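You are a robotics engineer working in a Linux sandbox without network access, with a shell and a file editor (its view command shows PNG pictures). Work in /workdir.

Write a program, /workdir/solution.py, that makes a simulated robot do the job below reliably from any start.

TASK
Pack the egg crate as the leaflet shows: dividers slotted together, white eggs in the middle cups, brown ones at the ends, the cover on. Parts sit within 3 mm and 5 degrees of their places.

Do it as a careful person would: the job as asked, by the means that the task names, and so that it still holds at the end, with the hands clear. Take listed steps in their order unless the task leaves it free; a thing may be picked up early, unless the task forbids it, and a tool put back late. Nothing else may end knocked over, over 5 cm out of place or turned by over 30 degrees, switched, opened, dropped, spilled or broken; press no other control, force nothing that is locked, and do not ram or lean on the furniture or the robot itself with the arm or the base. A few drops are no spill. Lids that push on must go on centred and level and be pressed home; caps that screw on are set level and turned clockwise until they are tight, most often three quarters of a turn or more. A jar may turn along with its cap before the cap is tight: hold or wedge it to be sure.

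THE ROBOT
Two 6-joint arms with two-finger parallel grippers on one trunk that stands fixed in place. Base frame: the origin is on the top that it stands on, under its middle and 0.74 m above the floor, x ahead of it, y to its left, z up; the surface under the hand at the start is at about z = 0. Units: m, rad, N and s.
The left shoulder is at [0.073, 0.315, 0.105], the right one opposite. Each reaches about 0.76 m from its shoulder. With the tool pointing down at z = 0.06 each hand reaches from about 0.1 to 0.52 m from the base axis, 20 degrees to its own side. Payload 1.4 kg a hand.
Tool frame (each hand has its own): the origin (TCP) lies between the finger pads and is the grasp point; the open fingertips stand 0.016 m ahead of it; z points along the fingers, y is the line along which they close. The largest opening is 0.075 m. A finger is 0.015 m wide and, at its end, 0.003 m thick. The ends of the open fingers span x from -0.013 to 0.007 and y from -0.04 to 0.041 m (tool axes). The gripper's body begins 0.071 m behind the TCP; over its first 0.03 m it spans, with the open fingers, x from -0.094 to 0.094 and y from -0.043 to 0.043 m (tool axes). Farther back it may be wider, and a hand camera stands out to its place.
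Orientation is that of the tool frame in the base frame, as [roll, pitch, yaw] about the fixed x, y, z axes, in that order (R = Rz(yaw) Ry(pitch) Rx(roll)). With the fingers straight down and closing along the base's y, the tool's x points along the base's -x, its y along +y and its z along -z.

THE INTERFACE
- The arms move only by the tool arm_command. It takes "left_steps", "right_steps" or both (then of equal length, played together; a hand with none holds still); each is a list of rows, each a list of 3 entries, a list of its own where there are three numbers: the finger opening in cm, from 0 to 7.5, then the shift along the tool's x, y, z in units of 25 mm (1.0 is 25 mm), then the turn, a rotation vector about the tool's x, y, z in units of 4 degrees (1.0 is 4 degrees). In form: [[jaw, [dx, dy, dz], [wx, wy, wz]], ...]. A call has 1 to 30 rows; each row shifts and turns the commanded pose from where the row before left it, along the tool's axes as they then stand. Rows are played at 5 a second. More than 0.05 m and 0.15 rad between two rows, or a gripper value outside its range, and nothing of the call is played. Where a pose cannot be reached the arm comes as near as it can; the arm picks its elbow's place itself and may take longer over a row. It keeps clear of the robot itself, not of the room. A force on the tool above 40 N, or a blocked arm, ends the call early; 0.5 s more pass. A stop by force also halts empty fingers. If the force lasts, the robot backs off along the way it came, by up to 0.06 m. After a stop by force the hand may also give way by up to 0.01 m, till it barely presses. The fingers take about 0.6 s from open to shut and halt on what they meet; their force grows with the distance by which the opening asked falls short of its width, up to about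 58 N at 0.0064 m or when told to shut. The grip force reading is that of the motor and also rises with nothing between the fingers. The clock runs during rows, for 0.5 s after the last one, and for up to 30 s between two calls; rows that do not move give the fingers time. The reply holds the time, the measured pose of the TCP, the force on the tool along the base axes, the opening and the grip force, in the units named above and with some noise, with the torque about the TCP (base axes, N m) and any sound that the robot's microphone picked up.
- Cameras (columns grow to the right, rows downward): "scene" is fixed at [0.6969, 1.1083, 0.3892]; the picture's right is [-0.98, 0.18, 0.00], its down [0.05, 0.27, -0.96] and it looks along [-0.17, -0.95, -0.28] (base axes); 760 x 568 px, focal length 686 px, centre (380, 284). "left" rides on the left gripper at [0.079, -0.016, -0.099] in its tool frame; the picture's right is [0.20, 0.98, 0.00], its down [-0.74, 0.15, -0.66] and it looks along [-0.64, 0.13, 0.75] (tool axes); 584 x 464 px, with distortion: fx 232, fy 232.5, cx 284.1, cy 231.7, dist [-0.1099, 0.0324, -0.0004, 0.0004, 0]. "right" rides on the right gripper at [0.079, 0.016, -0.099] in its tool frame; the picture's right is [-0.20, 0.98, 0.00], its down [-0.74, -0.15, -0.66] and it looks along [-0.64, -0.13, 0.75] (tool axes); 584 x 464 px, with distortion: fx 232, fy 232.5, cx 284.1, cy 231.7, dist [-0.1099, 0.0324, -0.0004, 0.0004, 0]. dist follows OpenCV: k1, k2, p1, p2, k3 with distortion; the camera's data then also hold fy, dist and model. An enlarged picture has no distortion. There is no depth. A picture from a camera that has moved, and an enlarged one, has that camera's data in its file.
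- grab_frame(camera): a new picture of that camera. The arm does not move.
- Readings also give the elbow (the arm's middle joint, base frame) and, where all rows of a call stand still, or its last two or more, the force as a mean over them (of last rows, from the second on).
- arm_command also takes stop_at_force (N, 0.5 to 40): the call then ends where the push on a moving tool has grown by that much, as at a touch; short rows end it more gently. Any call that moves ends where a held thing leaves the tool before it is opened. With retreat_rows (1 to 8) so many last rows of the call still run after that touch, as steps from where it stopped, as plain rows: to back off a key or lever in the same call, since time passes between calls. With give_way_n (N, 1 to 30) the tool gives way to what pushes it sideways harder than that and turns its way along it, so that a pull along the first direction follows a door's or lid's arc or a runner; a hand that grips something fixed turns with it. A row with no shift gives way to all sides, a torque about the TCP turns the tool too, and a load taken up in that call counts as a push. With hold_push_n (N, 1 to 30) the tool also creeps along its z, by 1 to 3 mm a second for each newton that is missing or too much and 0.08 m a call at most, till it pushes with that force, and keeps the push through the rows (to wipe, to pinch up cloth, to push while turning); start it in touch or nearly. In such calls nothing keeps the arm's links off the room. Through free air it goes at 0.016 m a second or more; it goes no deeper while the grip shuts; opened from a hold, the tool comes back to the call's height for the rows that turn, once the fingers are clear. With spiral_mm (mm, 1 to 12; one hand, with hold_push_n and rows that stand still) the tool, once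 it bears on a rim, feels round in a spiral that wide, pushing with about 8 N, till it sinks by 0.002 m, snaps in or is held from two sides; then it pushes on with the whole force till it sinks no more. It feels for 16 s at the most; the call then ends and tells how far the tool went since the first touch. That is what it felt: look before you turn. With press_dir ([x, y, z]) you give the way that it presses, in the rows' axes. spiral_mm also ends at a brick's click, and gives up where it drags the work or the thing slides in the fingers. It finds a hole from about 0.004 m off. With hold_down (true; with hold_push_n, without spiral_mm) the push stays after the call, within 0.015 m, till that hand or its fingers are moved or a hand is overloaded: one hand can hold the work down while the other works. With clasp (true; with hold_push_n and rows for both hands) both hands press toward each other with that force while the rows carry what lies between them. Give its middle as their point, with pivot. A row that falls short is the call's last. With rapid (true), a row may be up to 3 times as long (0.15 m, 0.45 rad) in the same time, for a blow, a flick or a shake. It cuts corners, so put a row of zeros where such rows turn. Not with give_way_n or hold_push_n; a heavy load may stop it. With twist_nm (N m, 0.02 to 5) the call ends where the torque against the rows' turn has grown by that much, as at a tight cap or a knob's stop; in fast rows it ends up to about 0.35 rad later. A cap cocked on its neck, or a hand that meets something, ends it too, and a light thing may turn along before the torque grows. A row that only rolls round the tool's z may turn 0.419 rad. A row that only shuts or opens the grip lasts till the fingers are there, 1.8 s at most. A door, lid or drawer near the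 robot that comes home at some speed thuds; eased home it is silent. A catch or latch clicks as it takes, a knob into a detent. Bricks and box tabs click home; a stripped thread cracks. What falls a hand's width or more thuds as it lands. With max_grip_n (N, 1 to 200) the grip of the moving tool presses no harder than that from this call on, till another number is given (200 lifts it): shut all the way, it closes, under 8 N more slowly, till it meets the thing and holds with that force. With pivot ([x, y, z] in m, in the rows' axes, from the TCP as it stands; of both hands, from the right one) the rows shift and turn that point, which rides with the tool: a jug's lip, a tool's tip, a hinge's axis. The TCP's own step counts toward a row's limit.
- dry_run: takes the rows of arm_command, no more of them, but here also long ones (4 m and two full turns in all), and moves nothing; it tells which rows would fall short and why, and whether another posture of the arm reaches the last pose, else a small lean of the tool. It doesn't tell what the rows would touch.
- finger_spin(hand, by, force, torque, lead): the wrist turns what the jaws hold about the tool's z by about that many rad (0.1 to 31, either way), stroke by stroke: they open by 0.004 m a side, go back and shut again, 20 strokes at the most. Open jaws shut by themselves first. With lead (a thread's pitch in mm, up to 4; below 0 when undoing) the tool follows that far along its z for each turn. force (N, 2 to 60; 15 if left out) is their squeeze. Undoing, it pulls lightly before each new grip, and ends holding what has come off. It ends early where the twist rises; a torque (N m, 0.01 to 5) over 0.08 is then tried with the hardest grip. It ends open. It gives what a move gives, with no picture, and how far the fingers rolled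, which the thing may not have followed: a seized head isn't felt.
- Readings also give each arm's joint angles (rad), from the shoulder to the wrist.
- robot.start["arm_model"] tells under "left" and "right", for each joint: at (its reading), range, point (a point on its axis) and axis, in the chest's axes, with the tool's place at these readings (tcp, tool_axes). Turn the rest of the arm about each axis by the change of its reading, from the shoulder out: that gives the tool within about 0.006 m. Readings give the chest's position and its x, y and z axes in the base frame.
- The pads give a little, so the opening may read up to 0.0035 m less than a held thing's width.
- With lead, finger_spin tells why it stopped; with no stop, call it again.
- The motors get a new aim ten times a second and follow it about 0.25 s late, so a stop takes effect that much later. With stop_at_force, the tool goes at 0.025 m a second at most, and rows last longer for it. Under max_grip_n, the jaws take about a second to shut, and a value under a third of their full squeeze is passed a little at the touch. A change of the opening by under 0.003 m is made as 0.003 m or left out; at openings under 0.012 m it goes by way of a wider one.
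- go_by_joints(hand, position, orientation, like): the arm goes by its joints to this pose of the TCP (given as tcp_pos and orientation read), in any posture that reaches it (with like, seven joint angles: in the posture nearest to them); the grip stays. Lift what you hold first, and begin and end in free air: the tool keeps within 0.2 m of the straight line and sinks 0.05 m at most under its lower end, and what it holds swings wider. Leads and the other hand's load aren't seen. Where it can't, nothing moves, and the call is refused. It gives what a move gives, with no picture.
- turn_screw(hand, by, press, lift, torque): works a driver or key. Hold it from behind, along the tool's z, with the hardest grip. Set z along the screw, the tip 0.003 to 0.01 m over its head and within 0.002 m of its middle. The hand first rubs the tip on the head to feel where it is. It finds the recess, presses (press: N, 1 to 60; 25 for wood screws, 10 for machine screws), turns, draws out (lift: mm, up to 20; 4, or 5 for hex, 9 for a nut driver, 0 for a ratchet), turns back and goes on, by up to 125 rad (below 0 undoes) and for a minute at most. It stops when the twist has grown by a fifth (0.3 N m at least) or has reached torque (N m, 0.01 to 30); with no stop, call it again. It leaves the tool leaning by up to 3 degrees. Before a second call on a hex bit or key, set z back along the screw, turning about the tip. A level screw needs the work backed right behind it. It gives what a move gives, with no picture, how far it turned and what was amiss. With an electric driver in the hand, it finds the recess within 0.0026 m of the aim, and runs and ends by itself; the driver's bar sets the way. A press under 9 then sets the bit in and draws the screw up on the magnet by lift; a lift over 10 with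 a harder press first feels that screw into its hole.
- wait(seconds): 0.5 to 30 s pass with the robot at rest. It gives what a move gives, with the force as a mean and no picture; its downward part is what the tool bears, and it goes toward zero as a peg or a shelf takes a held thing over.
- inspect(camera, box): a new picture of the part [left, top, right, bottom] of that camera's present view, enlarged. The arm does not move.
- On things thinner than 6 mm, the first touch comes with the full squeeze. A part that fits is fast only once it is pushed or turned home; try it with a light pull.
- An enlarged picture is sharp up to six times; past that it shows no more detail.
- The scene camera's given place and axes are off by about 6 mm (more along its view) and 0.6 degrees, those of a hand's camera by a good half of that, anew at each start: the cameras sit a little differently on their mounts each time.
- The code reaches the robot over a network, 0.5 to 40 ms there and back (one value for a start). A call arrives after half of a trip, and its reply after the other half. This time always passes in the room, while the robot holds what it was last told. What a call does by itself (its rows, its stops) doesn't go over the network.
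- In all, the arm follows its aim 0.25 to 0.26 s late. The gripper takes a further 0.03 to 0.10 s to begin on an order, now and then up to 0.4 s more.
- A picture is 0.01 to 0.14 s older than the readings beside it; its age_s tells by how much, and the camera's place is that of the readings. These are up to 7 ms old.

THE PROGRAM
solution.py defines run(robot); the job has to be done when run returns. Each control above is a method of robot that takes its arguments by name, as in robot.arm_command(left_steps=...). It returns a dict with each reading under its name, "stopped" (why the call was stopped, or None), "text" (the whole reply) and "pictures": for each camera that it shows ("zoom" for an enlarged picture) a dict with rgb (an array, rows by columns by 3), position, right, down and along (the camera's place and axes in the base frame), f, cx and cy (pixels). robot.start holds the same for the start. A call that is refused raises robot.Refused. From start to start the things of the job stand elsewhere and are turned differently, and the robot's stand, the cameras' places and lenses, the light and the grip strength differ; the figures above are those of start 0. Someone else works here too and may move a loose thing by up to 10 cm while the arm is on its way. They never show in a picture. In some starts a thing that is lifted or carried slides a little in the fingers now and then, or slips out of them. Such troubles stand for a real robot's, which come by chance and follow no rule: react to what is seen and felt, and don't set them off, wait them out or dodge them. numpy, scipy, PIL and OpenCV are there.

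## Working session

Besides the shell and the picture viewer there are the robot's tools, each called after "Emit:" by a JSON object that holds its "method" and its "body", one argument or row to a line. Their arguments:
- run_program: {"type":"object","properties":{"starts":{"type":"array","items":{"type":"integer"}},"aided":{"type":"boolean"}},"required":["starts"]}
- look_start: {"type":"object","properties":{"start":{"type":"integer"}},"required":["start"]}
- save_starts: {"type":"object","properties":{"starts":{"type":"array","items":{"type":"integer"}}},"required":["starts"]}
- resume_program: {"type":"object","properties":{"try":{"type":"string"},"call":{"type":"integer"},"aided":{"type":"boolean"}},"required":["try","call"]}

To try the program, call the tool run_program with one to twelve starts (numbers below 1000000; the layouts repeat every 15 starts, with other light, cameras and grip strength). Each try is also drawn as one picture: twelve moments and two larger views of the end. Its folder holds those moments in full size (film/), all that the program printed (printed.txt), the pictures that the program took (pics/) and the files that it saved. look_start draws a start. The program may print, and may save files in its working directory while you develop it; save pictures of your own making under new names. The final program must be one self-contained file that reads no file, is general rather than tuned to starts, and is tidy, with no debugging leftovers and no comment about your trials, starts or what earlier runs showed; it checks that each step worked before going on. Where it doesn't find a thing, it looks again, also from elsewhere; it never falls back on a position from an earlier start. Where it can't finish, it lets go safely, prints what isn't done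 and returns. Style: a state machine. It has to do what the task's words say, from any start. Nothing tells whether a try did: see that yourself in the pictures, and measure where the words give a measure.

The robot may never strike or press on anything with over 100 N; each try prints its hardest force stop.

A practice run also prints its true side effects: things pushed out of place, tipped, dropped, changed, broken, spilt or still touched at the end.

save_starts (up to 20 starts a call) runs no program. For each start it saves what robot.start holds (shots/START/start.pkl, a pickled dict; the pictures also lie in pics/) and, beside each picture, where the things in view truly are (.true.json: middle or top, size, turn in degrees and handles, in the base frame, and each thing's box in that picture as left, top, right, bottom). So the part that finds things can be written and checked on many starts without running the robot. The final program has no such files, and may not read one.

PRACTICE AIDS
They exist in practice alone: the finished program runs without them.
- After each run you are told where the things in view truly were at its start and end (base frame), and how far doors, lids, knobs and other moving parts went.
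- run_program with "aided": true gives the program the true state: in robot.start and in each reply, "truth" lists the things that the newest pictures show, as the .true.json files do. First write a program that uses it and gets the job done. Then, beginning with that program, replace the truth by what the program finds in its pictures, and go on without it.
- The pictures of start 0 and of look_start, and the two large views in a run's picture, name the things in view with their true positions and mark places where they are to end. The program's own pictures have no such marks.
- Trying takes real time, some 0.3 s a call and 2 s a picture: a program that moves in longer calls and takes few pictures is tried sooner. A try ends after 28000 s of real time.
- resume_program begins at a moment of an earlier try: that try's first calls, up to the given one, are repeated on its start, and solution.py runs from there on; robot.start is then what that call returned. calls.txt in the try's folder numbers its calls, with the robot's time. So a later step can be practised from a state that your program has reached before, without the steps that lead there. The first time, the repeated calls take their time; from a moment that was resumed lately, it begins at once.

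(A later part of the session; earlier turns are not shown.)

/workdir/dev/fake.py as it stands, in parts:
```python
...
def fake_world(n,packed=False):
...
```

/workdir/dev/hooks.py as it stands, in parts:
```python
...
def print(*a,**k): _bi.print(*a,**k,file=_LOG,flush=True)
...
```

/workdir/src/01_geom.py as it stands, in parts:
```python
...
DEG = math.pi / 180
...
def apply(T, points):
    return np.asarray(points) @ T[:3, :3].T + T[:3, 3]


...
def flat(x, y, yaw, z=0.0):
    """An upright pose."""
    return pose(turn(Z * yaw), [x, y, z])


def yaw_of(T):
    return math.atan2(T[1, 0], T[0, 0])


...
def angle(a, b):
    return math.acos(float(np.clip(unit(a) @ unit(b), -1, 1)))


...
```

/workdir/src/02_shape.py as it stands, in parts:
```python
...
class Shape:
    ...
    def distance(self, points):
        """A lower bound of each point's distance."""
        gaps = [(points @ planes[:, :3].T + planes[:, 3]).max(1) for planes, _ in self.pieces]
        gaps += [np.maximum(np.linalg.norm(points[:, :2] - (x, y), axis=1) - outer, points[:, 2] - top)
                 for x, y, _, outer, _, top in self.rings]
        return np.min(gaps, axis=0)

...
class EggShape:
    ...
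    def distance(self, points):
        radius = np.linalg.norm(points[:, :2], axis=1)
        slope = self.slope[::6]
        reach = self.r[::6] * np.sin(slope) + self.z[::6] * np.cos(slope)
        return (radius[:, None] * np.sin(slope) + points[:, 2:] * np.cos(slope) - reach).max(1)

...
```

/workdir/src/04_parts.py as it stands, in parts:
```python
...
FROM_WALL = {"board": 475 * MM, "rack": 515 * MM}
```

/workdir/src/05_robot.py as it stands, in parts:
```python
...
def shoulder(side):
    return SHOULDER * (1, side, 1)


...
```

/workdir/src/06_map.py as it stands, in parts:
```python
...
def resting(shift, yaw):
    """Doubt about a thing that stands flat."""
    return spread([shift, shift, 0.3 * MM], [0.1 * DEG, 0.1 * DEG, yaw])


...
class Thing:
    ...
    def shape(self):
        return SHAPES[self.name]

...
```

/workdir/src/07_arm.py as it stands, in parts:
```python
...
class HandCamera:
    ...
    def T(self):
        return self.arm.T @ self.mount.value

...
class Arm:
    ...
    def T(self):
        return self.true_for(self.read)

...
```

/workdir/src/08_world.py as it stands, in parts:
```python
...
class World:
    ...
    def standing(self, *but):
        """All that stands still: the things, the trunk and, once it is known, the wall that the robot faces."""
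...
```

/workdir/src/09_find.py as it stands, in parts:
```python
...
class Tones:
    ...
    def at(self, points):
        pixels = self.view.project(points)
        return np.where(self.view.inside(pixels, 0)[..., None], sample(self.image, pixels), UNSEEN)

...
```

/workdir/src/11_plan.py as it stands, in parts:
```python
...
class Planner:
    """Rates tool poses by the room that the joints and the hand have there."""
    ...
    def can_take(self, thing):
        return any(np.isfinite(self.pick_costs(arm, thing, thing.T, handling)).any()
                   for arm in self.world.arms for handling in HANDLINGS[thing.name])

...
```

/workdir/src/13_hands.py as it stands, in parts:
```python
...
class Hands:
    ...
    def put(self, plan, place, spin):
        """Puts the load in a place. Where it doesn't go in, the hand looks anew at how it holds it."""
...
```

```bash
cd /workdir; cat src/07_arm.py
```

```text
# ---------------------------------------------------------------- the arms

ROW_SHIFT, ROW_TURN = 25 * MM, 4 * DEG
JOINT_DOUBT = np.diag((degrees(0.8, 0.7, 0.8, 2.3, 1.3, 1.3)) ** 2)
POSTURE_DOUBT = spread(1.5 * MM, 0.4 * DEG)
PLAY = spread(0.3 * MM, 0.1 * DEG)
# A swoop's rows: the height over its end, and the share of a swing of the joints that hardly moves the hand.
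SWOOP = ((24, 0), (29, 1), (29, 1), (28, 0), (21, 0), (14, 0), (9, 0), (5, 0), (2, 0), (0, 0), (0, 0))
SWING = np.array([1, 0, -1, 1, -1, 1]) * 0.02
# Ways to get the hand over things: how far the shoulder rises, the elbow folds and the wrist pitches.
DETOURS = ((0.15, 0, 0), (0.3, 0, 0), (0.3, 0.2, 0.2), (0.55, 0.2, 0), (0.8, 0.6, 0), (1.0, 0.5, -0.3))
JOINT_WEIGHTS = (1, 1.3, 1, 0.5, 0.4, 0.3)


class Setback(Exception):
    """A step didn't work; the job looks at how things stand and tries again."""


def key_width(width):
    return round(width / (0.5 * MM)) * 0.5 * MM


def distance_between(A, B):
    d = gap(A, B)
    return math.hypot(np.linalg.norm(d[:3]), 0.25 * np.linalg.norm(d[3:]))


def eased(count):
    """Shares of a way for so many rows, slow at both ends."""
    speed = np.minimum(np.minimum(np.arange(count) + 0.5, count - np.arange(count) - 0.5), 2.0)
    return np.cumsum(speed) / speed.sum()


class HandCamera:
    """The camera on a gripper. Its mount is found from where the fingers show."""

    def __init__(self, arm, chart, picture):
        self.arm, self.name, self.whole = arm, arm.name, View(picture)
        self.given = inv(arm.read) @ self.whole.T
        self.mount = chart.add(self.given, spread(mm(3.5, 2.5, 4), 0.35 * DEG))
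        self.estimates = [self.mount, *arm.estimates]

    @property
    def T(self):
        return self.arm.T @ self.mount.value

    def took(self, view):
        self.arm.read = view.T @ inv(self.given)
        self.arm.drift()
        view.camera, view.T = self, self.T
        return view


class Arm:
    """One arm: `aim` is the pose commanded, `read` the pose read and `T` the true pose as far as it is known.
    `refused` are true poses that it couldn't get to."""
    known = True

    def __init__(self, robot, chart, name):
        self.robot, self.chart, self.name, self.side = robot, chart, name, SIDES[name]
        self.take(robot.start)
        self.aim = self.last_seen = self.read
        self.jaw, self.load = WIDEST, None
        self.trail, self.halted, self.refused = [self.aim], False, []
        self.stand = chart.add(pose(turn(Y * STAND_TILT), shoulder(self.side)), spread(2 * MM, degrees(0.3, 0.6, 0.1)))
        self.offsets = chart.add(np.zeros(6), JOINT_DOUBT)
        self.varying = chart.add(np.eye(4), POSTURE_DOUBT)
        self.estimates = [self.stand, self.offsets, self.varying]
        self.camera = HandCamera(self, chart, robot.start["pictures"][name])

    def take(self, reply):
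        R = Rotation.from_euler("xyz", reply[f"{self.name}_orientation"]).as_matrix()
        self.read = pose(R, reply[f"{self.name}_tcp_pos"])
        self.time, self.width = reply["t"], reply[f"{self.name}_grip_width"]
        self.force = np.array(reply[f"{self.name}_ft_force"])

    def true_for(self, read):
        q = inverse_kinematics(read, self.side)
        T = self.stand.value @ pose(p=-shoulder(self.side)) @ self.rejointed(read, q, q + self.offsets.value + sag(q))
        T[..., :3, :3] = self.varying.value[:3, :3] @ T[..., :3, :3]
        T[..., :3, 3] += self.varying.value[:3, 3]
        return T

    def solve(self, true):
        """For true tool poses: the poses on a level stand, their joint angles, and the readings of those joints."""
        T = np.array(true)
        T[..., :3, :3] = self.varying.value[:3, :3].T @ T[..., :3, :3]
        T[..., :3, 3] -= self.varying.value[:3, 3]
        T = pose(p=shoulder(self.side)) @ inv(self.stand.value) @ T
        q = inverse_kinematics(T, self.side)
        return T, q, q - self.offsets.value - sag(q - self.offsets.value)

    def rejointed(self, T, old, new):
        return forward_kinematics(new, self.side)[0] @ np.linalg.inv(forward_kinematics(old, self.side)[0]) @ T

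    def read_for(self, true):
        return self.rejointed(*self.solve(true))

    @property
    def T(self):
        return self.true_for(self.read)

    @property
    def at(self):
        return self.T[:3, 3]

    def joints(self, true):
        """The joint readings for true tool poses; a straight elbow stays so."""
        _, q, readings = self.solve(true)
        return np.where(q[..., 2:3] > 0, readings, q)

    def hovering(self, tools, height, pivot=None):
        """True tool poses raised by a height, and leaned outward about the pivot as far as the joints need it."""
        def strained(T):
            q = self.joints(T)
            return (slack(q) < 0.05) | (q[:, 2] < STRETCHED)

        tools = pose(p=Z * height) @ tools.reshape(-1, 4, 4)
        pivots = tools[:, :3, 3] if pivot is None else np.tile(pivot + Z * height, (len(tools), 1))
        return leaned(tools, pivots, self.side, strained, np.arange(1.5 * DEG, height * 0.25 * DEG / MM, 1.5 * DEG))

    def drift(self):
        """The part of the hand's error that goes with the posture is forgotten as the arm moves on."""
        way = distance_between(self.last_seen, self.read)
        if way > 0.3 * MM:
            share = math.exp(-0.5 * (way / 0.22) ** 2)
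            self.varying.value = between(np.eye(4), self.varying.value, share)
            self.chart.fade(self.varying, share, (1 - share ** 2) * POSTURE_DOUBT + PLAY)
            self.last_seen = self.read

    def loosen(self, doubt):
        self.chart.fade(self.varying, 1, doubt)

    def body(self):
        return Body(hand_shape(key_width(self.width), self.side), self.T)

    def bodies(self, spacing=0.0, tool=None):
        """The hand and the limbs, as they stand or for another true pose of the tool."""
        tool = self.T if tool is None else tool
        corners = forward_kinematics(self.joints(tool), self.side)[1]
        limbs = [limb(a, b, LIMB_RADIUS + spacing) for a, b in zip(corners, corners[1:])]
        return [Body(self.body().shape, tool), *limbs]

    # ---- moving

    def playable(self, aims):
        """These aims within the joints' limits, rounded as the robot rounds its steps, and with more rows
        where the elbow is nearly straight."""
        def strained(T):
            q = inverse_kinematics(T, self.side)
            return (q[:, 2] < 0.1) | (q[:, 3] > JOINT_HIGH[3] - 0.01)

        aims = np.array(aims)
        path = np.array([self.aim, *leaned(aims, aims[:, :3, 3], self.side, strained, np.arange(1, 30) * 0.5 * DEG)])
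        elbow, rows = np.maximum(inverse_kinematics(path, self.side)[:, 2], JOINT_LOW[2]), [self.aim]
        for a, b, stretch in zip(path, path[1:], np.diff(1 / elbow)):
            count = math.ceil(max(abs(stretch) / 0.12, distance_between(a, b) / (36 * MM), 1))
            for k in range(count):
                step = inv(rows[-1]) @ between(a, b, (k + 1) / count)
                rows.append(rows[-1] @ pose(turn(turn_vector(step[:3, :3]).round(4)), step[:3, 3].round(4)))
        return rows[1:] + rows[-1:] * (4 if elbow[-4:].min() < STRETCHED else 0)

    def rows(self, aims):
        """The arguments of a call that leads through these aims."""
        steps = [inv(a) @ b for a, b in zip([self.aim, *aims], aims)]
        return {f"{self.name}_steps": [[self.jaw * 100, (step[:3, 3] / ROW_SHIFT).tolist(),
                                        (turn_vector(step[:3, :3]) / ROW_TURN).tolist()] for step in steps]}

    def barred(self, aims):
        """Asks the robot whether it would halt on this way, to keep clear of itself."""
        return "would meet" in self.robot.dry_run(**self.rows(aims[::-(len(aims) // 30 + 1)][::-1]))["text"]

    def play(self, aims, **options):
        """Plays a row for each pose."""
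        aims = self.playable(aims)
        for first in range(0, len(aims), 30):
            some = aims[first:first + 30]
            reply = self.robot.arm_command(**self.rows(some), **options)
            self.take(reply)
            reached = int(np.argmin([distance_between(aim, self.read) for aim in some]))
            self.aim, self.trail = some[-1], (self.trail + some[:reached + 1])[-40:]
            if reply["stopped"] or "out of reach" in reply["text"] or distance_between(self.aim, self.read) > 40 * MM:
                self.aim, self.halted = self.read, "left the tool" not in (reply["stopped"] or "")
                if self.halted:
                    self.refused.append(self.true_for(aims[-1]))
                raise Setback(f"the {self.name} arm stopped: {reply['stopped'] or 'it fell short'}")

    def back_off(self):
        """Goes back a little along the way it came if something has halted it; tells whether it did."""
        way = [self.aim]
        while self.halted and self.trail and len(way) < 5:
            aim = self.trail.pop()
            if min(distance_between(aim, passed) for passed in way) > 12 * MM:
                way.append(aim)
        self.halted = False
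        if len(way) > 1:
            self.play(way[1:] + way[-1:])
        return len(way) > 1

    def shift(self, d, pace=20 * MM):
        """Shifts and turns the hand along a straight line, by the base axes."""
        way = max(np.linalg.norm(d[:3]) / pace, np.linalg.norm(d[3:]) / min(4 * pace, 0.12))
        count = math.ceil(way) + (2 if way > 1 else 0)
        start = self.aim
        self.play([nudged(start, d * share) for share in eased(max(count, 1))] + [nudged(start, d)])

    def rise(self, height, pace=20 * MM):
        self.shift(np.r_[0, 0, height, 0, 0, 0], pace)

    def move(self, goal, pace=20 * MM):
        self.shift(gap(self.read, self.read_for(goal)), pace)

    def settle(self, goal, shift=0.8 * MM, tilt=0.4 * DEG, tries=5):
        """Works against friction and sag until the hand is at the goal; tells whether it got there."""
        for attempt in range(tries + 1):
            miss = gap(self.read, self.read_for(goal))
            if np.linalg.norm(miss[:3]) < shift and np.linalg.norm(miss[3:]) < tilt:
                return True
            if attempt == tries or np.linalg.norm(gap(self.read, self.aim)[:3]) > 15 * MM:
                return False
            self.shift(miss)

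    def swoop(self, aim):
        """Lifts the hand and comes down on an aim, in a way that takes up the joints' play alike each time."""
        postures = [inverse_kinematics(shifted(aim, Z * height * MM), self.side) + share * SWING
                    for height, share in SWOOP]
        self.play(forward_kinematics(np.array(postures), self.side)[0])

    def grip(self, width, force=200):
        self.jaw = width
        self.play([self.aim], max_grip_n=force)

    # ---- keeping clear

    def clearance(self, tools, width, bodies, load=None, cap=35 * MM, table=True):
        """For each true tool pose, how far the hand, the arm and these points of a load stay from the bodies."""
        points = hand_points(key_width(width), self.side)
        points = apply_each(tools, points if load is None else np.vstack([points, load]))
        corners = forward_kinematics(self.joints(tools), self.side)[1]
        forearm = [corners[:, 2:3] * k + corners[:, 3:4] * (1 - k) for k in (0.25, 0.5, 0.75)]
        arm = np.concatenate([corners[:, 1:], *forearm], 1)
        result = np.full(len(tools), cap)
        if table:
            result = np.minimum(np.minimum(points[..., 2].min(1), arm[..., 2].min(1) - LIMB_RADIUS), cap)
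        for body in bodies:
            result = np.minimum(result, body.distance(points, cap).min(1))
            result = np.minimum(result, body.distance(arm, cap + LIMB_RADIUS).min(1) - LIMB_RADIUS)
        return result

    def own_room(self, tools, width):
        """For each true tool pose, how far the hand stays from the line through the arm's own base and upper arm."""
        corners = forward_kinematics(self.joints(tools), self.side)[1]
        points = apply_each(tools, hand_points(key_width(width), self.side)) - corners[:, :1]
        return np.linalg.norm(np.cross(points, unit(corners[:, 1:2] - corners[:, :1])), axis=-1).min(1)

    def load_points(self):
        if self.load is not None:
            points = self.load.shape.points
            return apply(self.load.offset, points[::len(points) // 250 + 1])

    def routes(self, start, goal):
        """Lists of postures that lead from one to the other, the short ones first."""
        def raised(q):
            T = forward_kinematics(q, self.side)[0]
            lifted = [inverse_kinematics(shifted(T, Z * h), self.side) for h in mm(25, 50, 90)]
            return lifted + [q + (0, -up, fold, pitch, 0, 0) for up, fold, pitch in DETOURS]

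        def usable(postures):
            return [[]] + [[q] for q in postures if slack(q) > 0.02 and outreach(q) > LEAST_OUTREACH]

        routes = [[start, *a, *b, goal] for a in usable(raised(start)) for b in usable(raised(goal))]
        routes += [[start, *a, goal] for a in usable(raised((start + goal) / 2))[1:]]
        routes += [[start, *a, *b, goal] for a, b in zip(*(usable(q + DRAWS[k::8] * 0.35 - (0, 0.3, 0, 0, 0, 0))
                                                           for k, q in enumerate((start, goal))))]
        return sorted(routes, key=lambda route: np.linalg.norm(np.diff(route, axis=0) * JOINT_WEIGHTS, axis=1).sum())

    def travel(self, goal, bodies, margin=30 * MM, pace=32 * MM):
        """Goes to a true pose along a way that keeps clear of the bodies; tells whether there is one."""
        start, end = inverse_kinematics(self.read, self.side), self.joints(goal)
        if min(slack(start) + 0.2, slack(end)) < 0:
            return False
        barred = 0
        for route in self.routes(start, end):
            postures = np.vstack([start, *(np.linspace(a, b, math.ceil(np.abs(b - a).max() / 0.025) + 2)[1:]
                                           for a, b in zip(route, route[1:]))])
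            tools = forward_kinematics(postures, self.side)[0]
            turns = np.linalg.norm(turn_vector(tools[1:, :3, :3] @ tools[:-1, :3, :3].swapaxes(1, 2)), axis=1)
            way = np.r_[0, np.cumsum(np.maximum(np.linalg.norm(np.diff(tools[:, :3, 3], axis=0), axis=1), 0.3 * turns))]
            room = self.clearance(self.true_for(tools), max(self.width, self.jaw), bodies, self.load_points())
            need = np.minimum(room[0] + 0.2 * way, room[-1] + 0.2 * (way[-1] - way)) - 2 * MM
            if (room >= np.minimum(need, margin)).all():
                stops = eased(math.ceil(way[-1] / pace) + 2) * way[-1]
                aims = forward_kinematics(np.column_stack([np.interp(stops, way, q) for q in postures.T]), self.side)[0]
                lag = gap(self.read, self.aim)
                aims = [nudged(aim, lag * max(0, 0.75 - k / 4)) for k, aim in enumerate(aims)] + [aims[-1]]
                if not self.barred(aims):
                    self.play(aims)
                    return True
                barred += 1
                if barred > 5:
                    break
        return False
```

```bash
cd /workdir; cat dev/fake.py; cat dev/t27.py; cat src/05_robot.py
```

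```text
exec(open('/workdir/dev/lib.py').read())
class Fake:
    class Refused(Exception): pass
    def __init__(s,n): s.start=load_start(n)
    def grab_frame(s,camera): return s.start
def fake_world(n,packed=False):
    r=Fake(n); w=World(r); T=r.start['truth']
    def get(k): return [t for t in T if k in t['name']]
    for th,k,z in((w.crate,'egg crate',CRATE_FEET),(w.cover,'crate cover',0),(w.leaflet,'leaflet',0)):
        if get(k): th.put(Table,truth_T(get(k)[0],z),resting(1e-3,.01))
    if get('leaflet'): pass
    L,S=get('long div'),get('short div')
    if L and len(S)==2:
        mid=min(S,key=lambda s:np.linalg.norm(np.subtract(s['centre'],L[0]['centre'])))
        d=np.subtract(L[0]['centre'],mid['centre']); w.rack.put(Table,flat(*mid['centre'][:2],math.atan2(d[1],d[0])-math.pi/2),resting(1e-3,.01))
    E=get('hen'); on=[e for e in E if abs(e['centre'][2]-.038)<.002]
    best=None
    for c in BOARD_CUPS:
        B=flat(*on[0]['centre'][:2],on[0]['yaw']*DEG)@pose(p=-c*(1,1,0))
        k=sum(min(np.linalg.norm(apply(B,c2)-e['centre']) for c2 in BOARD_CUPS)<.004 for e in on)
        if best is None or k>best[0]: best=(k,B)
    w.board.put(Table,best[1],resting(1e-3,.01))
    w.things=[t for t in w.things if t.name!='egg']
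    if packed:
        for t,g in zip(w.named('long','short'),w.goals): w.seat(t,g,g.offset)
    if packed==2:
        for g in w.goals[3:9]: w.seat(w.add(g.kind),g,g.offset)
    else:
        for e in E:
            t=w.add(e['name'].split()[0])
            if e in on:
                c=min(w.cups,key=lambda c:np.linalg.norm(c.T[:3,3]-e['centre'])); w.seat(t,c,c.offset)
            else: t.put(Table,pose(turn(Z*e['yaw']*DEG)@turn(Y*e['tilt']*DEG),e['centre']),resting(1e-3,.01))
    return w
def hname(h): return [k for k,v in globals().items() if v is h and k.startswith('BY')][0]
def show(p):
    if not p: return 'None'
    T=p.thing.T@p.hold
    return f"{p.arm.name} {hname(p.handling)} c{p.cost:.2f} tilt {angle(T[:3,2],-Z)/DEG:.0f} hold {p.hold[:3,3]*1e3} -> {p.place.kind} {p.place.T[:2,3]*1e3} {yaw_of(p.place.T)/DEG:.0f}"
exec(open('/workdir/dev/fake.py').read())
import builtins
w=fake_world(4,2); J=Job.__new__(Job); J.world=w; J.planner=P=Planner(w); J.survey=Survey(w)
e=w.named('brown')[0]
for xy in ((82,-173),(60,-165),(135,-260),(128,-215),(60,175)):
  for h in (-170,-87,45,10):
    e.put(Table,pose(turn(Z*h*DEG)@turn(Y*84*DEG),mm(*xy,21.3)),resting(1e-3,.01))
    t=time.time(); p=J.plan_for(e); builtins.print(xy,h,show(p),f'{time.time()-t:.1f}s',flush=True)


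# ---------------------------------------------------------------- the robot's build

SIDES = {"left": 1, "right": -1}
SHOULDER = mm(60, 300, 105)
SHOULDER_OFFSET, UPPER_ARM, FOREARM, WRIST_LINK = mm(20, 264, 252.2, 74)
CRANK = 0.2402
WRIST = mm(-44, 0, -166.3)
# Joints: swing, shoulder, elbow, wrist pitch, wrist bend, roll.
JOINT_LOW = np.array([-2.5, -1.536, 0.17, -1.536, -1.536, -2.059])
JOINT_HIGH = np.array([2.5, 2.059, 2.814, 1.536, 1.536, 2.059])
# With the elbow straighter than this, the hand is slow to come to rest where its readings say.
STRETCHED = 0.45
# With the wrist nearer than this to the swing's axis, the arm can't follow its rows.
LEAST_OUTREACH = 90 * MM
SAG_PER_METRE = np.array([[0, 1.5, 0, 0, 0, 0], [0, 1.5, 2, 0, 0, 0], [0, 1.5, 2, 2.5, 0, 0]]) * DEG
STAND_TILT = -1.1 * DEG
WIDEST = 75 * MM
TIP = 16 * MM
# Cross-sections of a finger: z, then its span in x and in y from the pad's face.
FINGER_LEVELS = mm((16, -7.1, 5.3, 0, 2.7), (-11.1, -29.3, 6, 0.6, 7.3), (-50.7, -63.1, 6.7, 3.3, 23.6))


def shoulder(side):
    return SHOULDER * (1, side, 1)


def inverse_kinematics(T, side):
    """Joint angles for tool poses; out of reach, the elbow is beyond its limits."""
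    x, z = T[..., :3, 0], T[..., :3, 2]
    wrist = T[..., :3, 3] + T[..., :3, :3] @ WRIST - shoulder(side)
    heading = np.arctan2(wrist[..., 1], wrist[..., 0])
    out = np.stack([np.cos(heading), np.sin(heading), 0 * heading], -1)
    bend = np.arcsin(np.clip((z * np.cross(Z, out)).sum(-1), -1, 1))
    pitch = np.arctan2((z * out).sum(-1), z[..., 2]) % (2 * math.pi)
    r = np.hypot(wrist[..., 0], wrist[..., 1]) - SHOULDER_OFFSET - WRIST_LINK * np.sin(pitch)
    h = wrist[..., 2] - WRIST_LINK * np.cos(pitch)
    cosine = (r * r + h * h - UPPER_ARM ** 2 - FOREARM ** 2) / (2 * UPPER_ARM * FOREARM)
    elbow = np.arccos(np.clip(cosine, -1, 1))
    lift = np.arctan2(r, h) - np.arctan2(FOREARM * np.sin(elbow), UPPER_ARM + FOREARM * np.cos(elbow))
    x0 = out * np.cos(pitch)[..., None] - Z * np.sin(pitch)[..., None]
    roll = np.arctan2((np.cross(x0, x) * z).sum(-1), (x0 * x).sum(-1))
    return np.stack([heading, lift, elbow, pitch - lift - elbow - CRANK, bend, roll], -1)


def forward_kinematics(q, side):
    """Tool poses for joint angles, and the corners of the arm from the shoulder to the wrist."""
    heading, lift, elbow, pitch, bend, roll = np.moveaxis(np.asarray(q)[..., None], -2, 0)
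    pitch = pitch + lift + elbow + CRANK
    out = X * np.cos(heading) + Y * np.sin(heading)
    joints = [shoulder(side) + SHOULDER_OFFSET * out]
    links = ((UPPER_ARM, lift), (FOREARM * math.sin(CRANK), lift + elbow + CRANK - math.pi / 2),
             (FOREARM * math.cos(CRANK), lift + elbow + CRANK), (WRIST_LINK, pitch))
    for length, slope in links:
        joints.append(joints[-1] + length * (out * np.sin(slope) + Z * np.cos(slope)))
    z = (out * np.sin(pitch) + Z * np.cos(pitch)) * np.cos(bend) + np.cross(Z, out) * np.sin(bend)
    x0 = out * np.cos(pitch) - Z * np.sin(pitch)
    x = x0 * np.cos(roll) + np.cross(z, x0) * np.sin(roll)
    T = np.zeros(x.shape[:-1] + (4, 4))
    T[..., :3, :3], T[..., 3, 3] = np.stack([x, np.cross(z, x), z], -1), 1
    T[..., :3, 3] = joints[-1] - T[..., :3, :3] @ WRIST
    return T, np.stack(joints, -2)


def slack(q):
    """How far the joints are from their nearest limit; negative out of reach."""
    return np.minimum(q - JOINT_LOW, JOINT_HIGH - q).min(-1)


def outreach(q):
    """How far the wrist is from the axis about which the arm swings."""
    slopes = np.cumsum(q[..., 1:4], -1) + (0, 0, CRANK)
    return SHOULDER_OFFSET + np.sin(slopes) @ (UPPER_ARM, FOREARM, WRIST_LINK)


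def leaned(tools, pivots, side, strained, leans):
    """Tool poses leaned outward about their pivots, by one angle after the other while they are `strained`."""
    axes, result = unit(np.cross(tools[:, :3, 3] - shoulder(side), Z)), tools.copy()
    for lean in leans:
        some = np.flatnonzero(strained(result))
        if not len(some):
            break
        R = turn(axes[some] * lean)
        result[some, :3, :3] = R @ tools[some, :3, :3]
        result[some, :3, 3] = np.einsum("nij,nj->ni", R, (tools[:, :3, 3] - pivots)[some]) + pivots[some]
    return result


def sag(q):
    """How far the joints give under the arm's weight, unseen by their readings."""
    slopes = np.cumsum(q[..., 1:4], -1) + (0, 0, CRANK)
    return (np.sin(slopes) * (UPPER_ARM, FOREARM, 130 * MM)) @ SAG_PER_METRE


@functools.lru_cache(maxsize=64)
def hand_shape(width, side):
    """The gripper at this opening; only the fingers carry edge points."""
    shape, half = Shape(), width / 2
    for s in (-1, 1):
        for levels in zip(FINGER_LEVELS, FINGER_LEVELS[1:]):
            shape.hull([(x, s * (half + y), z) for z, x0, x1, y0, y1 in levels for x in (x0, x1) for y in (y0, y1)],
                       HAND, 2 * MM)
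        shape.box(mm(-90, 14), s * np.array([0, half + 28 * MM]), mm(-72, -52), HAND, 0)
    shape.box(mm(-94, 14), mm(-48, 48), mm(-96, -72), HAND, 0)
    shape.box(mm(-78, -10), mm(-36, 36), mm(-136, -96), HAND, 0)
    shape.box(mm(-120, -10), mm(-36, 36), mm(-200, -136), HAND, 0)
    return shape.box(mm(82, 106), mm(-14, 14) - side * 16 * MM, mm(-130, -103), HAND, 0)


@functools.lru_cache(maxsize=64)
def hand_points(width, side):
    """Points over the gripper's surface, closest at the fingertips."""
    points = []
    for z in mm(16, 11, 5, -2, -11, -24, -37, -50.7):
        x0, x1, y0, y1 = (np.interp(-z, -FINGER_LEVELS[:, 0], FINGER_LEVELS[:, k]) for k in range(1, 5))
        points += [(x, s * (width / 2 + y), z) for x in np.linspace(x0, x1, 4) for y in (y0, y1) for s in (-1, 1)]
    ys = np.linspace(-1, 1, 5)
    points += itertools.product(np.linspace(-90, 14, 5) * MM, ys * (width / 2 + 28 * MM), mm(-54, -72))
    points += itertools.product(np.linspace(-94, 14, 3) * MM, ys[::2] * 48 * MM, mm(-74, -98))
    points += itertools.product(mm(-124, -65, -4), mm(-42, 42), mm(-134, -200))
    points += itertools.product(mm(20, 50, 76, 94, 112), mm(-19, 0, 19) - side * 16 * MM, mm(-134, -92))
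    return np.array(points)


def limb(a, b, radius):
    """An eight-sided bar from a to b."""
    ring = [(radius * math.cos(t), radius * math.sin(t)) for t in np.arange(8) * math.pi / 4]
    ends = (-0.6 * radius, np.linalg.norm(b - a) + 0.6 * radius)
    return Body(Shape().hull([(x, y, z) for x, y in ring for z in ends], HAND, 0), pose(swing(Z, b - a), a))


LIMB_RADIUS = 42 * MM
TRUNK = [limb(mm(0, 0, 0), mm(0, 0, 45), 53 * MM), limb(mm(0, 0, 70), mm(-170, 0, 540), 34 * MM)]
TRUNK += [limb(shoulder(side) * (1, 1, 0), shoulder(side), 59 * MM) for side in SIDES.values()]
# The robot keeps its hands out of about this room over the plate that each arm stands on.
PLINTH = Shape().box(mm(-48, 48), mm(-113, 113), mm(-60, 56), HAND, 0)
PLINTHS = [Body(PLINTH, pose(p=shoulder(side) * (1, 1, 0))) for side in SIDES.values()]
# The robot itself keeps its arms well apart; this is the room that each takes up when it stands aside.
ARM_SPACING = 20 * MM
PARKED = {side: limb(shoulder(side), shoulder(side) + Z * UPPER_ARM, 90 * MM) for side in SIDES.values()}
```

View /workdir/runs/071_start90/film.png

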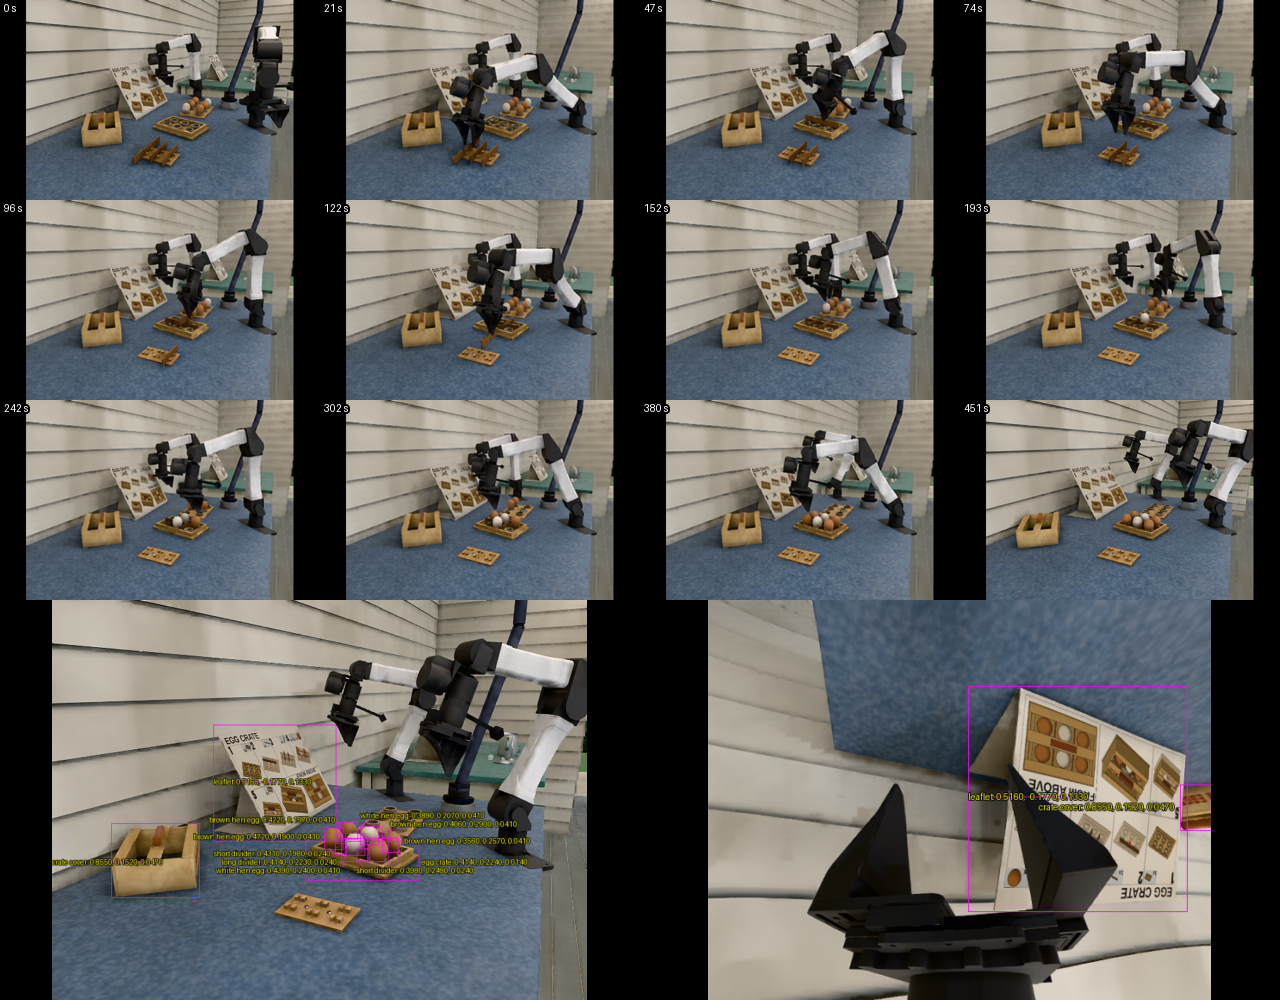

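```bash
cd /workdir; cat dev/lib.py | head -30; cat > dev/t34.py <<'E'
exec(open('/workdir/dev/fake.py').read())
import builtins
for n in range(15):
    w=fake_world(n,2); c=w.cover
    if not c.found: builtins.print(n,'no cover'); continue
    d=min(np.linalg.norm((c.at-shoulder(s))[:2]) for s in (1,-1))
    s=min((1,-1),key=lambda s:np.linalg.norm((c.at-shoulder(s))[:2])); t=c.at-shoulder(s)
    rel=math.remainder(yaw_of(c.T)-math.atan2(t[1],t[0]),math.pi)/DEG
    wall=w.standing()[-1]
    builtins.print(n,c.at.round(3),f'dist {d:.3f} rel {rel:.0f} wall',wall.distance(apply(c.T,c.shape.points),0.5).min().round(3))
E
python3 dev/t34.py; grep -n "def down" -A8 src/01_geom.py
```

```text
import glob,pickle,json,sys,time
for _f in sorted(glob.glob('/workdir/src/[01]*.py')):
    exec(compile(open(_f).read(),_f,'exec'))
sys.path.insert(0,'/workdir/dev')
from mont import mont
np.set_printoptions(precision=3,suppress=True,linewidth=170)
def load_shots(run): return {s['tag']:s for s in pickle.load(open(glob.glob(f'/workdir/runs/{run:03d}_*/shots.pkl')[0],'rb'))}
def draw(view,bodies,k=1,others=(),crop=None,found=True):
    im=cv2.resize(view.rgb,None,fx=k,fy=k,interpolation=cv2.INTER_CUBIC) if k!=1 else view.rgb.copy()
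    for b in bodies:
        e=Edges(view,b,[o for o in list(bodies)+list(others) if o is not b])
        if not len(e): continue
        px=view.project(apply(b.T,e.points)); f,m=e.search(b.T,1.5,0.6)
        for p,q,mm in zip(px,f,m):
            ok=mm>0.4 and np.linalg.norm(p-q)<1.05
            c=(p+0.5)*k-0.5
            cv2.circle(im,(int(c[0]*16),int(c[1]*16)),14,(0,255,0) if ok else (255,0,0),-1,cv2.LINE_AA,4)
    if crop: im=im[crop[1]*k:crop[3]*k,crop[0]*k:crop[2]*k]
    return im
def truth_T(th,z=0): return flat(th['centre'][0],th['centre'][1],th['yaw']*DEG,z)
def fmt(d): return f'{np.round(d[:3]*1e3,1)}mm {np.round(d[3:]/DEG,2)}deg'
def calibrate(make,par,items,prior,fixed=(),rounds=4,others=lambda it:(),verbose=True):
    """items: list of dict(view,T). Bundle-adjust shape parameters."""
    names=[k for k in par if k not in fixed]
    for rnd in range(rounds):
        sh=make(**par); shs=[make(**{**par,k:par[k]+0.002}) for k in names]
        n=len(names); H=np.eye(n)/3**2; g=np.zeros(n)
        for it in items:
            v=it['view']
            f=fit_pose([v],Body(sh,it['T']),prior,others(it),reaches=(4,2,1.5) if rnd<2 else (2,1.5)); it['T']=T=f.T; it['fit']=f
0 [0.762 0.174 0.   ] dist 0.713 rel -85 wall 0.085
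1 [0.758 0.305 0.   ] dist 0.698 rel -87 wall 0.127
2 [0.778 0.288 0.   ] dist 0.718 rel 2 wall 0.152
3 [0.803 0.331 0.   ] dist 0.744 rel 11 wall 0.122
4 [0.747 0.358 0.   ] dist 0.689 rel 28 wall 0.205
5 [0.735 0.178 0.   ] dist 0.686 rel 40 wall 0.082
6 [0.735 0.329 0.   ] dist 0.676 rel -63 wall 0.167
7 [0.774 0.342 0.   ] dist 0.715 rel -61 wall 0.201
8 [0.465 0.387 0.   ] dist 0.414 rel -59 wall 0.184
9 [0.734 0.197 0.   ] dist 0.682 rel 56 wall 0.167
10 [0.819 0.236 0.   ] dist 0.762 rel -79 wall 0.085
11 [0.635 0.395 0.   ] dist 0.583 rel -22 wall 0.177
12 [0.719 0.362 0.   ] dist 0.662 rel 82 wall 0.197
13 [0.724 0.17  0.   ] dist 0.677 rel 66 wall 0.142
14 [0.752 0.213 0.   ] dist 0.697 rel -8 wall 0.066
104:def down(yaw, tilt):
105-    """Tool axes: fingers down, the camera behind the heading `yaw`; `tilt` swings the fingers toward it."""
106-    return turn(Z * yaw) @ turn(-Y * tilt) @ np.diag([-1.0, 1.0, -1.0])
107-
```

```bash
cd /workdir; for f in runs/0[5-7]*/printed.txt; do if grep -q -E "isn't where it was|things have moved" $f; then echo $f $(grep -E "isn't where it was|things have moved" $f | sort | uniq -c | tr '\n' ' '); fi; done; ls -d runs/0[5-7]* | wc -l; cat > dev/t35.py <<'E'
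exec(open('/workdir/dev/fake.py').read())
import builtins,sys
from multiprocessing import Pool
w=fake_world(7,2); P=Planner(w); c=w.cover; w.leaflet.found=False
for k in FROM_WALL: FROM_WALL[k]=1.0
def one(a):
    d,rel=a
    c.put(Table,flat(0.06+d,0.3,rel*DEG),resting(1e-3,.01))
    if P.can_take(c): return 'take'
    try:
        arm,hook,pull=P.hook(); T=c.T@hook
        return f'h{angle(T[:3,2],-Z)/DEG:.0f}/{np.linalg.norm(pull)*1e3:.0f}'
    except Setback: return '-'
ds=np.arange(0.72,0.875,0.015); rels=range(0,91,15)
with Pool(8) as p: R=p.map(one,[(d,r) for d in ds for r in rels])
builtins.print('      ',*[f'{r:7d}' for r in rels])
for i,d in enumerate(ds): builtins.print(f'{d:.3f} ',*[f'{x:>7s}' for x in R[i*len(rels):(i+1)*len(rels)]])
E
nproc; time python3 dev/t35.py
```

```text
runs/066_start68/printed.txt 5 Setback: things have moved.
runs/066_start75/printed.txt 1 Setback: things have moved.
runs/070_start82/printed.txt 1 Setback: things have moved.
runs/070_start85/printed.txt 1 Setback: things have moved.
runs/071_start90/printed.txt 1 Setback: the cover one isn't where it was.
runs/071_start91/printed.txt 1 Setback: the cover one isn't where it was.
runs/071_start92/printed.txt 1 Setback: the crate one isn't where it was.
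runs/071_start94/printed.txt 2 Setback: the cover one isn't where it was.
89
2
             0      15      30      45      60      75      90
0.720     take    take    take    take    take  h60/70  h60/50
0.735     take    take    take    take  h50/70  h55/70  h65/70
0.750     take    take    take    take  h55/70  h55/70  h65/70
0.765     take    take    take  h55/70  h65/70  h70/70  h70/70
0.780     take    take    take  h65/70  h70/70  h70/70  h70/70
0.795     take    take  h65/70  h60/70  h70/70  h70/70  h70/70
0.810   h65/70  h60/70  h60/70  h60/70  h60/70       -       -
0.825   h65/70  h65/70  h65/70  h60/70       -       -       -
0.840   h65/70  h65/70  h65/70       -       -       -       -
0.855        -       -       -       -       -       -       -
0.870        -       -       -       -       -       -       -
real	0m25.017s
user	0m48.436s
sys	0m0.335s
```

```bash
cd /workdir; cat dev/resume.py dev/only_egg.py dev/job.py; cat dev/hooks.py | head -70; cat dev/build.sh; tail -22 runs/071_start90/calls.txt
```

```text
# for resume_program: robot.start gets all three pictures
_winit=World.__init__
def _winit2(self,robot):
    pics={c:robot.grab_frame(camera=c) for c in('scene','left','right')}
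    robot.start={**robot.wait(seconds=0.5),'pictures':{c:r['pictures'][c] for c,r in pics.items()}}
    _winit(self,robot)
World.__init__=_winit2
_jinit=Job.__init__
def _jinit2(self,robot):
    _jinit(self,robot); w=self.world
    w.crate.put(Table,flat(0.385,0.246,-112*DEG,CRATE_FEET),resting(6*MM,2*DEG))
    for t,g in zip(w.named('long','short'),w.goals): w.seat(t,g,g.offset)
    w.things=[t for t in w.things if t.name!='egg']
    for g in w.goals[3:9]:
        if np.linalg.norm(g.T[:2,3]-(0.390,0.179))>0.02: w.seat(w.add(g.kind),g,g.offset)
    CAP[0]=220
Job.__init__=_jinit2

_choose0=Job.choose
def _choose1(self):
    if [g.kind for g in self.open_goals()]==['cover']: return self.retire
    return _choose0(self)
Job.choose=_choose1

def _wrap(name):
    f=getattr(Job,name)
    def g(self):
        print(f'== {name} call {LAST.get("n")} cpu {_tm.process_time()-_T0:.0f}')
        if name=='recover': LAST['sb']=LAST.get('sb',0)+1
        st=set(self.survey.strays); r=f(self)
        if name=='search': print('   missing',self.survey.missing(),compare(self.world))
        if name=='search':
            for t in self.world.things:
                if t.fallen and t.found: print('   FALLEN',t.name,t.at*1e3,_near(t))
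        if name in('choose','uncover') and r==self.take:
            p=self.plan; T=p.thing.T@p.hold
            print(f'   PLAN {p.arm.name} {p.thing.name} at {p.thing.at*1e3} {[k for k,v in globals().items() if v is p.handling][0]} cost {p.cost:.2f} tilt {angle(T[:3,2],-Z)/DEG:.0f} -> {p.place.kind} {p.place.T[:3,3]*1e3}')
        if name in('put','take'): print('   ',self.plan.thing.name,_near(self.plan.thing))
        if name=='examine':
            for t in self.world.named(*EGG_COUNT):
                if t in st and t not in self.survey.strays: print('   EXAM',t.name,getattr(t.holder,'name',''),t.place and t.place.kind,_near(t))
        if name=='inspect':
            for t in self.world.contents(self.world.crate): print('   INSP',t.name,t.place and fmt(gap(np.eye(4),inv(t.place.T)@t.T)),_near(t))
        return r
    setattr(Job,name,g)
_T0=_tm.process_time()
for _n in ('search','choose','take','put','drag','examine','inspect','recover','retire','uncover'): _wrap(_n)
_steer=Hands.steer
def _steer2(self,arm,miss,drop):
    print(f'      steer z {arm.load.at[2]*1e3:.1f} miss {fmt(miss)} drop {drop*1e3:.1f} Fz {arm.force[2]}')
    return _steer(self,arm,miss,drop)
Hands.steer=_steer2
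_grip=Arm.grip
def _grip2(self,*a):
    _grip(self,*a); print(f'      grip {a} -> {self.width*1e3:.1f}')
Arm.grip=_grip2
_look=Hands.look
def _look2(self,camera,*things,**k):
    try: return _look(self,camera,*things,**k)
    finally:
        w=self.world; c=[x for x in _truth() if 'egg crate' in x['name']]
        for a in w.arms:
            if a.load and c and w.crate in things:
                th=a.load; mid=apply(th.T,(th.shape.corners.min(0)+th.shape.corners.max(0))/2)
                key={'long':'long div','short':'short div'}.get(th.name,th.name); xs=[x for x in _truth() if key in x['name']]
                if xs:
                    x=min(xs,key=lambda x:np.linalg.norm(mid-x['centre'])); C=truth_T(c[0],CRATE_FEET)
                    if C[:3,0]@w.crate.T[:3,0]<0: C=C@flat(0,0,math.pi)
                    d=apply(inv(w.crate.T),mid)-apply(inv(C),x['centre'])
                    print(f"   HELD {th.name} est-true {d*1e3} yaw {math.remainder((yaw_of(th.T)-yaw_of(w.crate.T))/DEG-x['yaw']+c[0]['yaw'],180):.1f} tilt {x.get('tilt')}/{angle(th.T[:3,2],Z)/DEG:.1f}")
Hands.look=_look2
SAVE[:]=[1,'long','short','cover']; VERB[0]=0
def _body(robot):
    job=Job(robot)
    try: job.run()
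    except Exception:
        import traceback; print(traceback.format_exc()); _bi.print(traceback.format_exc()[-600:])
    _bi.print(f'setbacks {LAST.get("sb",0)} reseats {job.reseats} open {[g.kind for g in job.open_goals()]} calls {LAST.get("n")} cpu {_tm.process_time()-_T0:.0f}')
run=dev_run(_body)


# ======== DEV HOOKS
import pickle as _pk, time as _tm
np.set_printoptions(precision=2,suppress=True,linewidth=170)
def fmt(d): return '('+' '.join(f'{x*1e3:.1f}' for x in d[:3])+' | '+' '.join(f'{x/DEG:.2f}' for x in d[3:])+')'
def truth_T(th,z=0): return flat(th['centre'][0],th['centre'][1],th['yaw']*DEG,z)
import builtins as _bi
_LOG=open('log.txt','w')
def print(*a,**k): _bi.print(*a,**k,file=_LOG,flush=True)
_N=[0]; OBS=[]; CASES=[]; LAST={}
import sys as _sys, types as _ty
_m=_ty.ModuleType('sol'); _sys.modules['sol']=_m
for _c in (Shape,EggShape,Group,Body): _c.__module__='sol'; setattr(_m,_c.__name__,_c)
_vinit=View.__init__
def _vinit2(self,picture): _vinit(self,picture); self.picture=picture; self.truth=LAST.get('truth')
View.__init__=_vinit2
CAP=[1000]
class Spy:
    def __init__(s,r): s.r=r; s.start=r.start; s.Refused=r.Refused; s.n=0
    def __getattr__(s,k):
        def f(**a):
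            if s.n>CAP[0]: raise RuntimeError('call cap')
            out=getattr(s.r,k)(**a); s.n+=1; LAST['n']=s.n
            if out.get('truth'): LAST['any']=out['truth']
            if out.get('pictures'): LAST['truth']=out.get('truth')
            for key in out:
                if any(x in key for x in('sound','heard','reach','short','microphone')) and 'every row' not in key: print('   !!',key,out[key])
            return out
        return f
def true_things(name=''):
    t=LAST.get('truth') or []
    t=t['things'] if isinstance(t,dict) else t
    return [x for x in t if name in x['name']]
def dev_run(body):
    def run(robot):
        t=robot.start.get('truth'); ALL['start']=(t['things'] if isinstance(t,dict) and 'things' in t else t['scene']['things'] if isinstance(t,dict) else t)
        try: body(Spy(robot))
        finally: _pk.dump(OBS,open('obs.pkl','wb')); _pk.dump(CASES,open('cases.pkl','wb'))
    return run
def _draw(view,body,others):
    e=Edges(view,body,others)
    if not hasattr(view,'canvas'): view.canvas=view.rgb.copy()
    if not len(e): return
    px=view.project(apply(body.T,e.points)); f,m=e.search(body.T,1.5,0.6)
    for p,q,mm_ in zip(px,f,m):
        ok=mm_>0.4 and np.linalg.norm(p-q)<1.05
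        cv2.circle(view.canvas,(int(p[0]*16),int(p[1]*16)),11,(0,255,0) if ok else (255,0,0),-1,cv2.LINE_AA,4)
def _name(shape):
    for k,v in SHAPES.items():
        if v is shape: return k
    return 'G:'+_name(shape.bodies[0].shape) if isinstance(shape,Group) else 'hand'
_sp=search_pose; SAVE=[1]
def search_pose(view,body,doubt,others=()):
    fit=_sp(view,body,doubt,others)
    if not hasattr(view,'n'): _N[0]+=1; view.n=_N[0]
    who=_sys._getframe(1).f_code.co_name
    if who!='search': print(f'     {who} v{view.n} {view.camera.name} {_name(body.shape)} at {fit.T[:3,3]*1e3} s{fit.support:.2f} n{fit.count}'+(f' axis {fit.T[:3,2]}' if who=='refined' else ''))
    if who in('confirm','count_eggs','refined') and fit.support>.4 or not hasattr(view,'canvas'):
        _draw(view,Body(body.shape,fit.T),others) if who!='search' else setattr(view,'canvas',view.rgb.copy()); cv2.imwrite(f'v{view.n:03d}.jpg',view.canvas[...,::-1],[1,92])
    return fit
_search=World.search
def _search2(self,view,frame,extra=0.0):
    fit=_search(self,view,frame,extra)
    b=frame.body()
    print(f'   see v{view.n} {view.camera.name} {frame.name}{" wide" if np.any(extra) else ""}: s{fit.support:.2f} n{fit.count} {fmt(gap(b.T,fit.T))}')
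    _draw(view,Body(b.shape,fit.T),self.occluders(view,frame))
    cv2.imwrite(f'v{view.n:03d}.jpg',view.canvas[...,::-1],[1,92])
    if view.camera.name!='scene' and fit.info is not None and frame in self.large and frame.holder is Table or frame in self.arms and fit.info is not None:
        a=view.camera.arm; OBS.append(dict(n=view.n,arm=a.name,read=a.read.copy(),aim=a.aim.copy(),given=view.camera.given,mount=view.camera.mount.value.copy(),load=a.load and a.load.name,name=frame.name,rel=inv(view.T)@fit.T,info=turned(fit.info,view.T[:3,:3].T),s=fit.support,count=fit.count,truth=[t for t in (LAST.get('any') or []) if 'crate' in t['name'] or 'leaflet' in t['name']]))
#!/bin/sh
# usage: build.sh [extra dev files]
cd /workdir; cat src/[01]*.py "$@" > solution.py; python3 -m py_compile solution.py && wc -l solution.py
327 403.1 s arm_command
328 404.3 s arm_command
329 405.3 s arm_command
330 406.0 s arm_command
331 408.1 s arm_command
332 408.2 s grab_frame
333 409.2 s dry_run
334 412.8 s arm_command
335 412.8 s inspect
336 415.4 s dry_run
337 419.7 s arm_command
338 419.8 s inspect
339 428.2 s dry_run
340 433.9 s arm_command
341 433.9 s grab_frame
342 434.7 s inspect
343 437.4 s arm_command
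344 437.4 s grab_frame
345 439.5 s inspect
346 443.1 s dry_run
347 449.7 s arm_command
348 451.4 s arm_command
```

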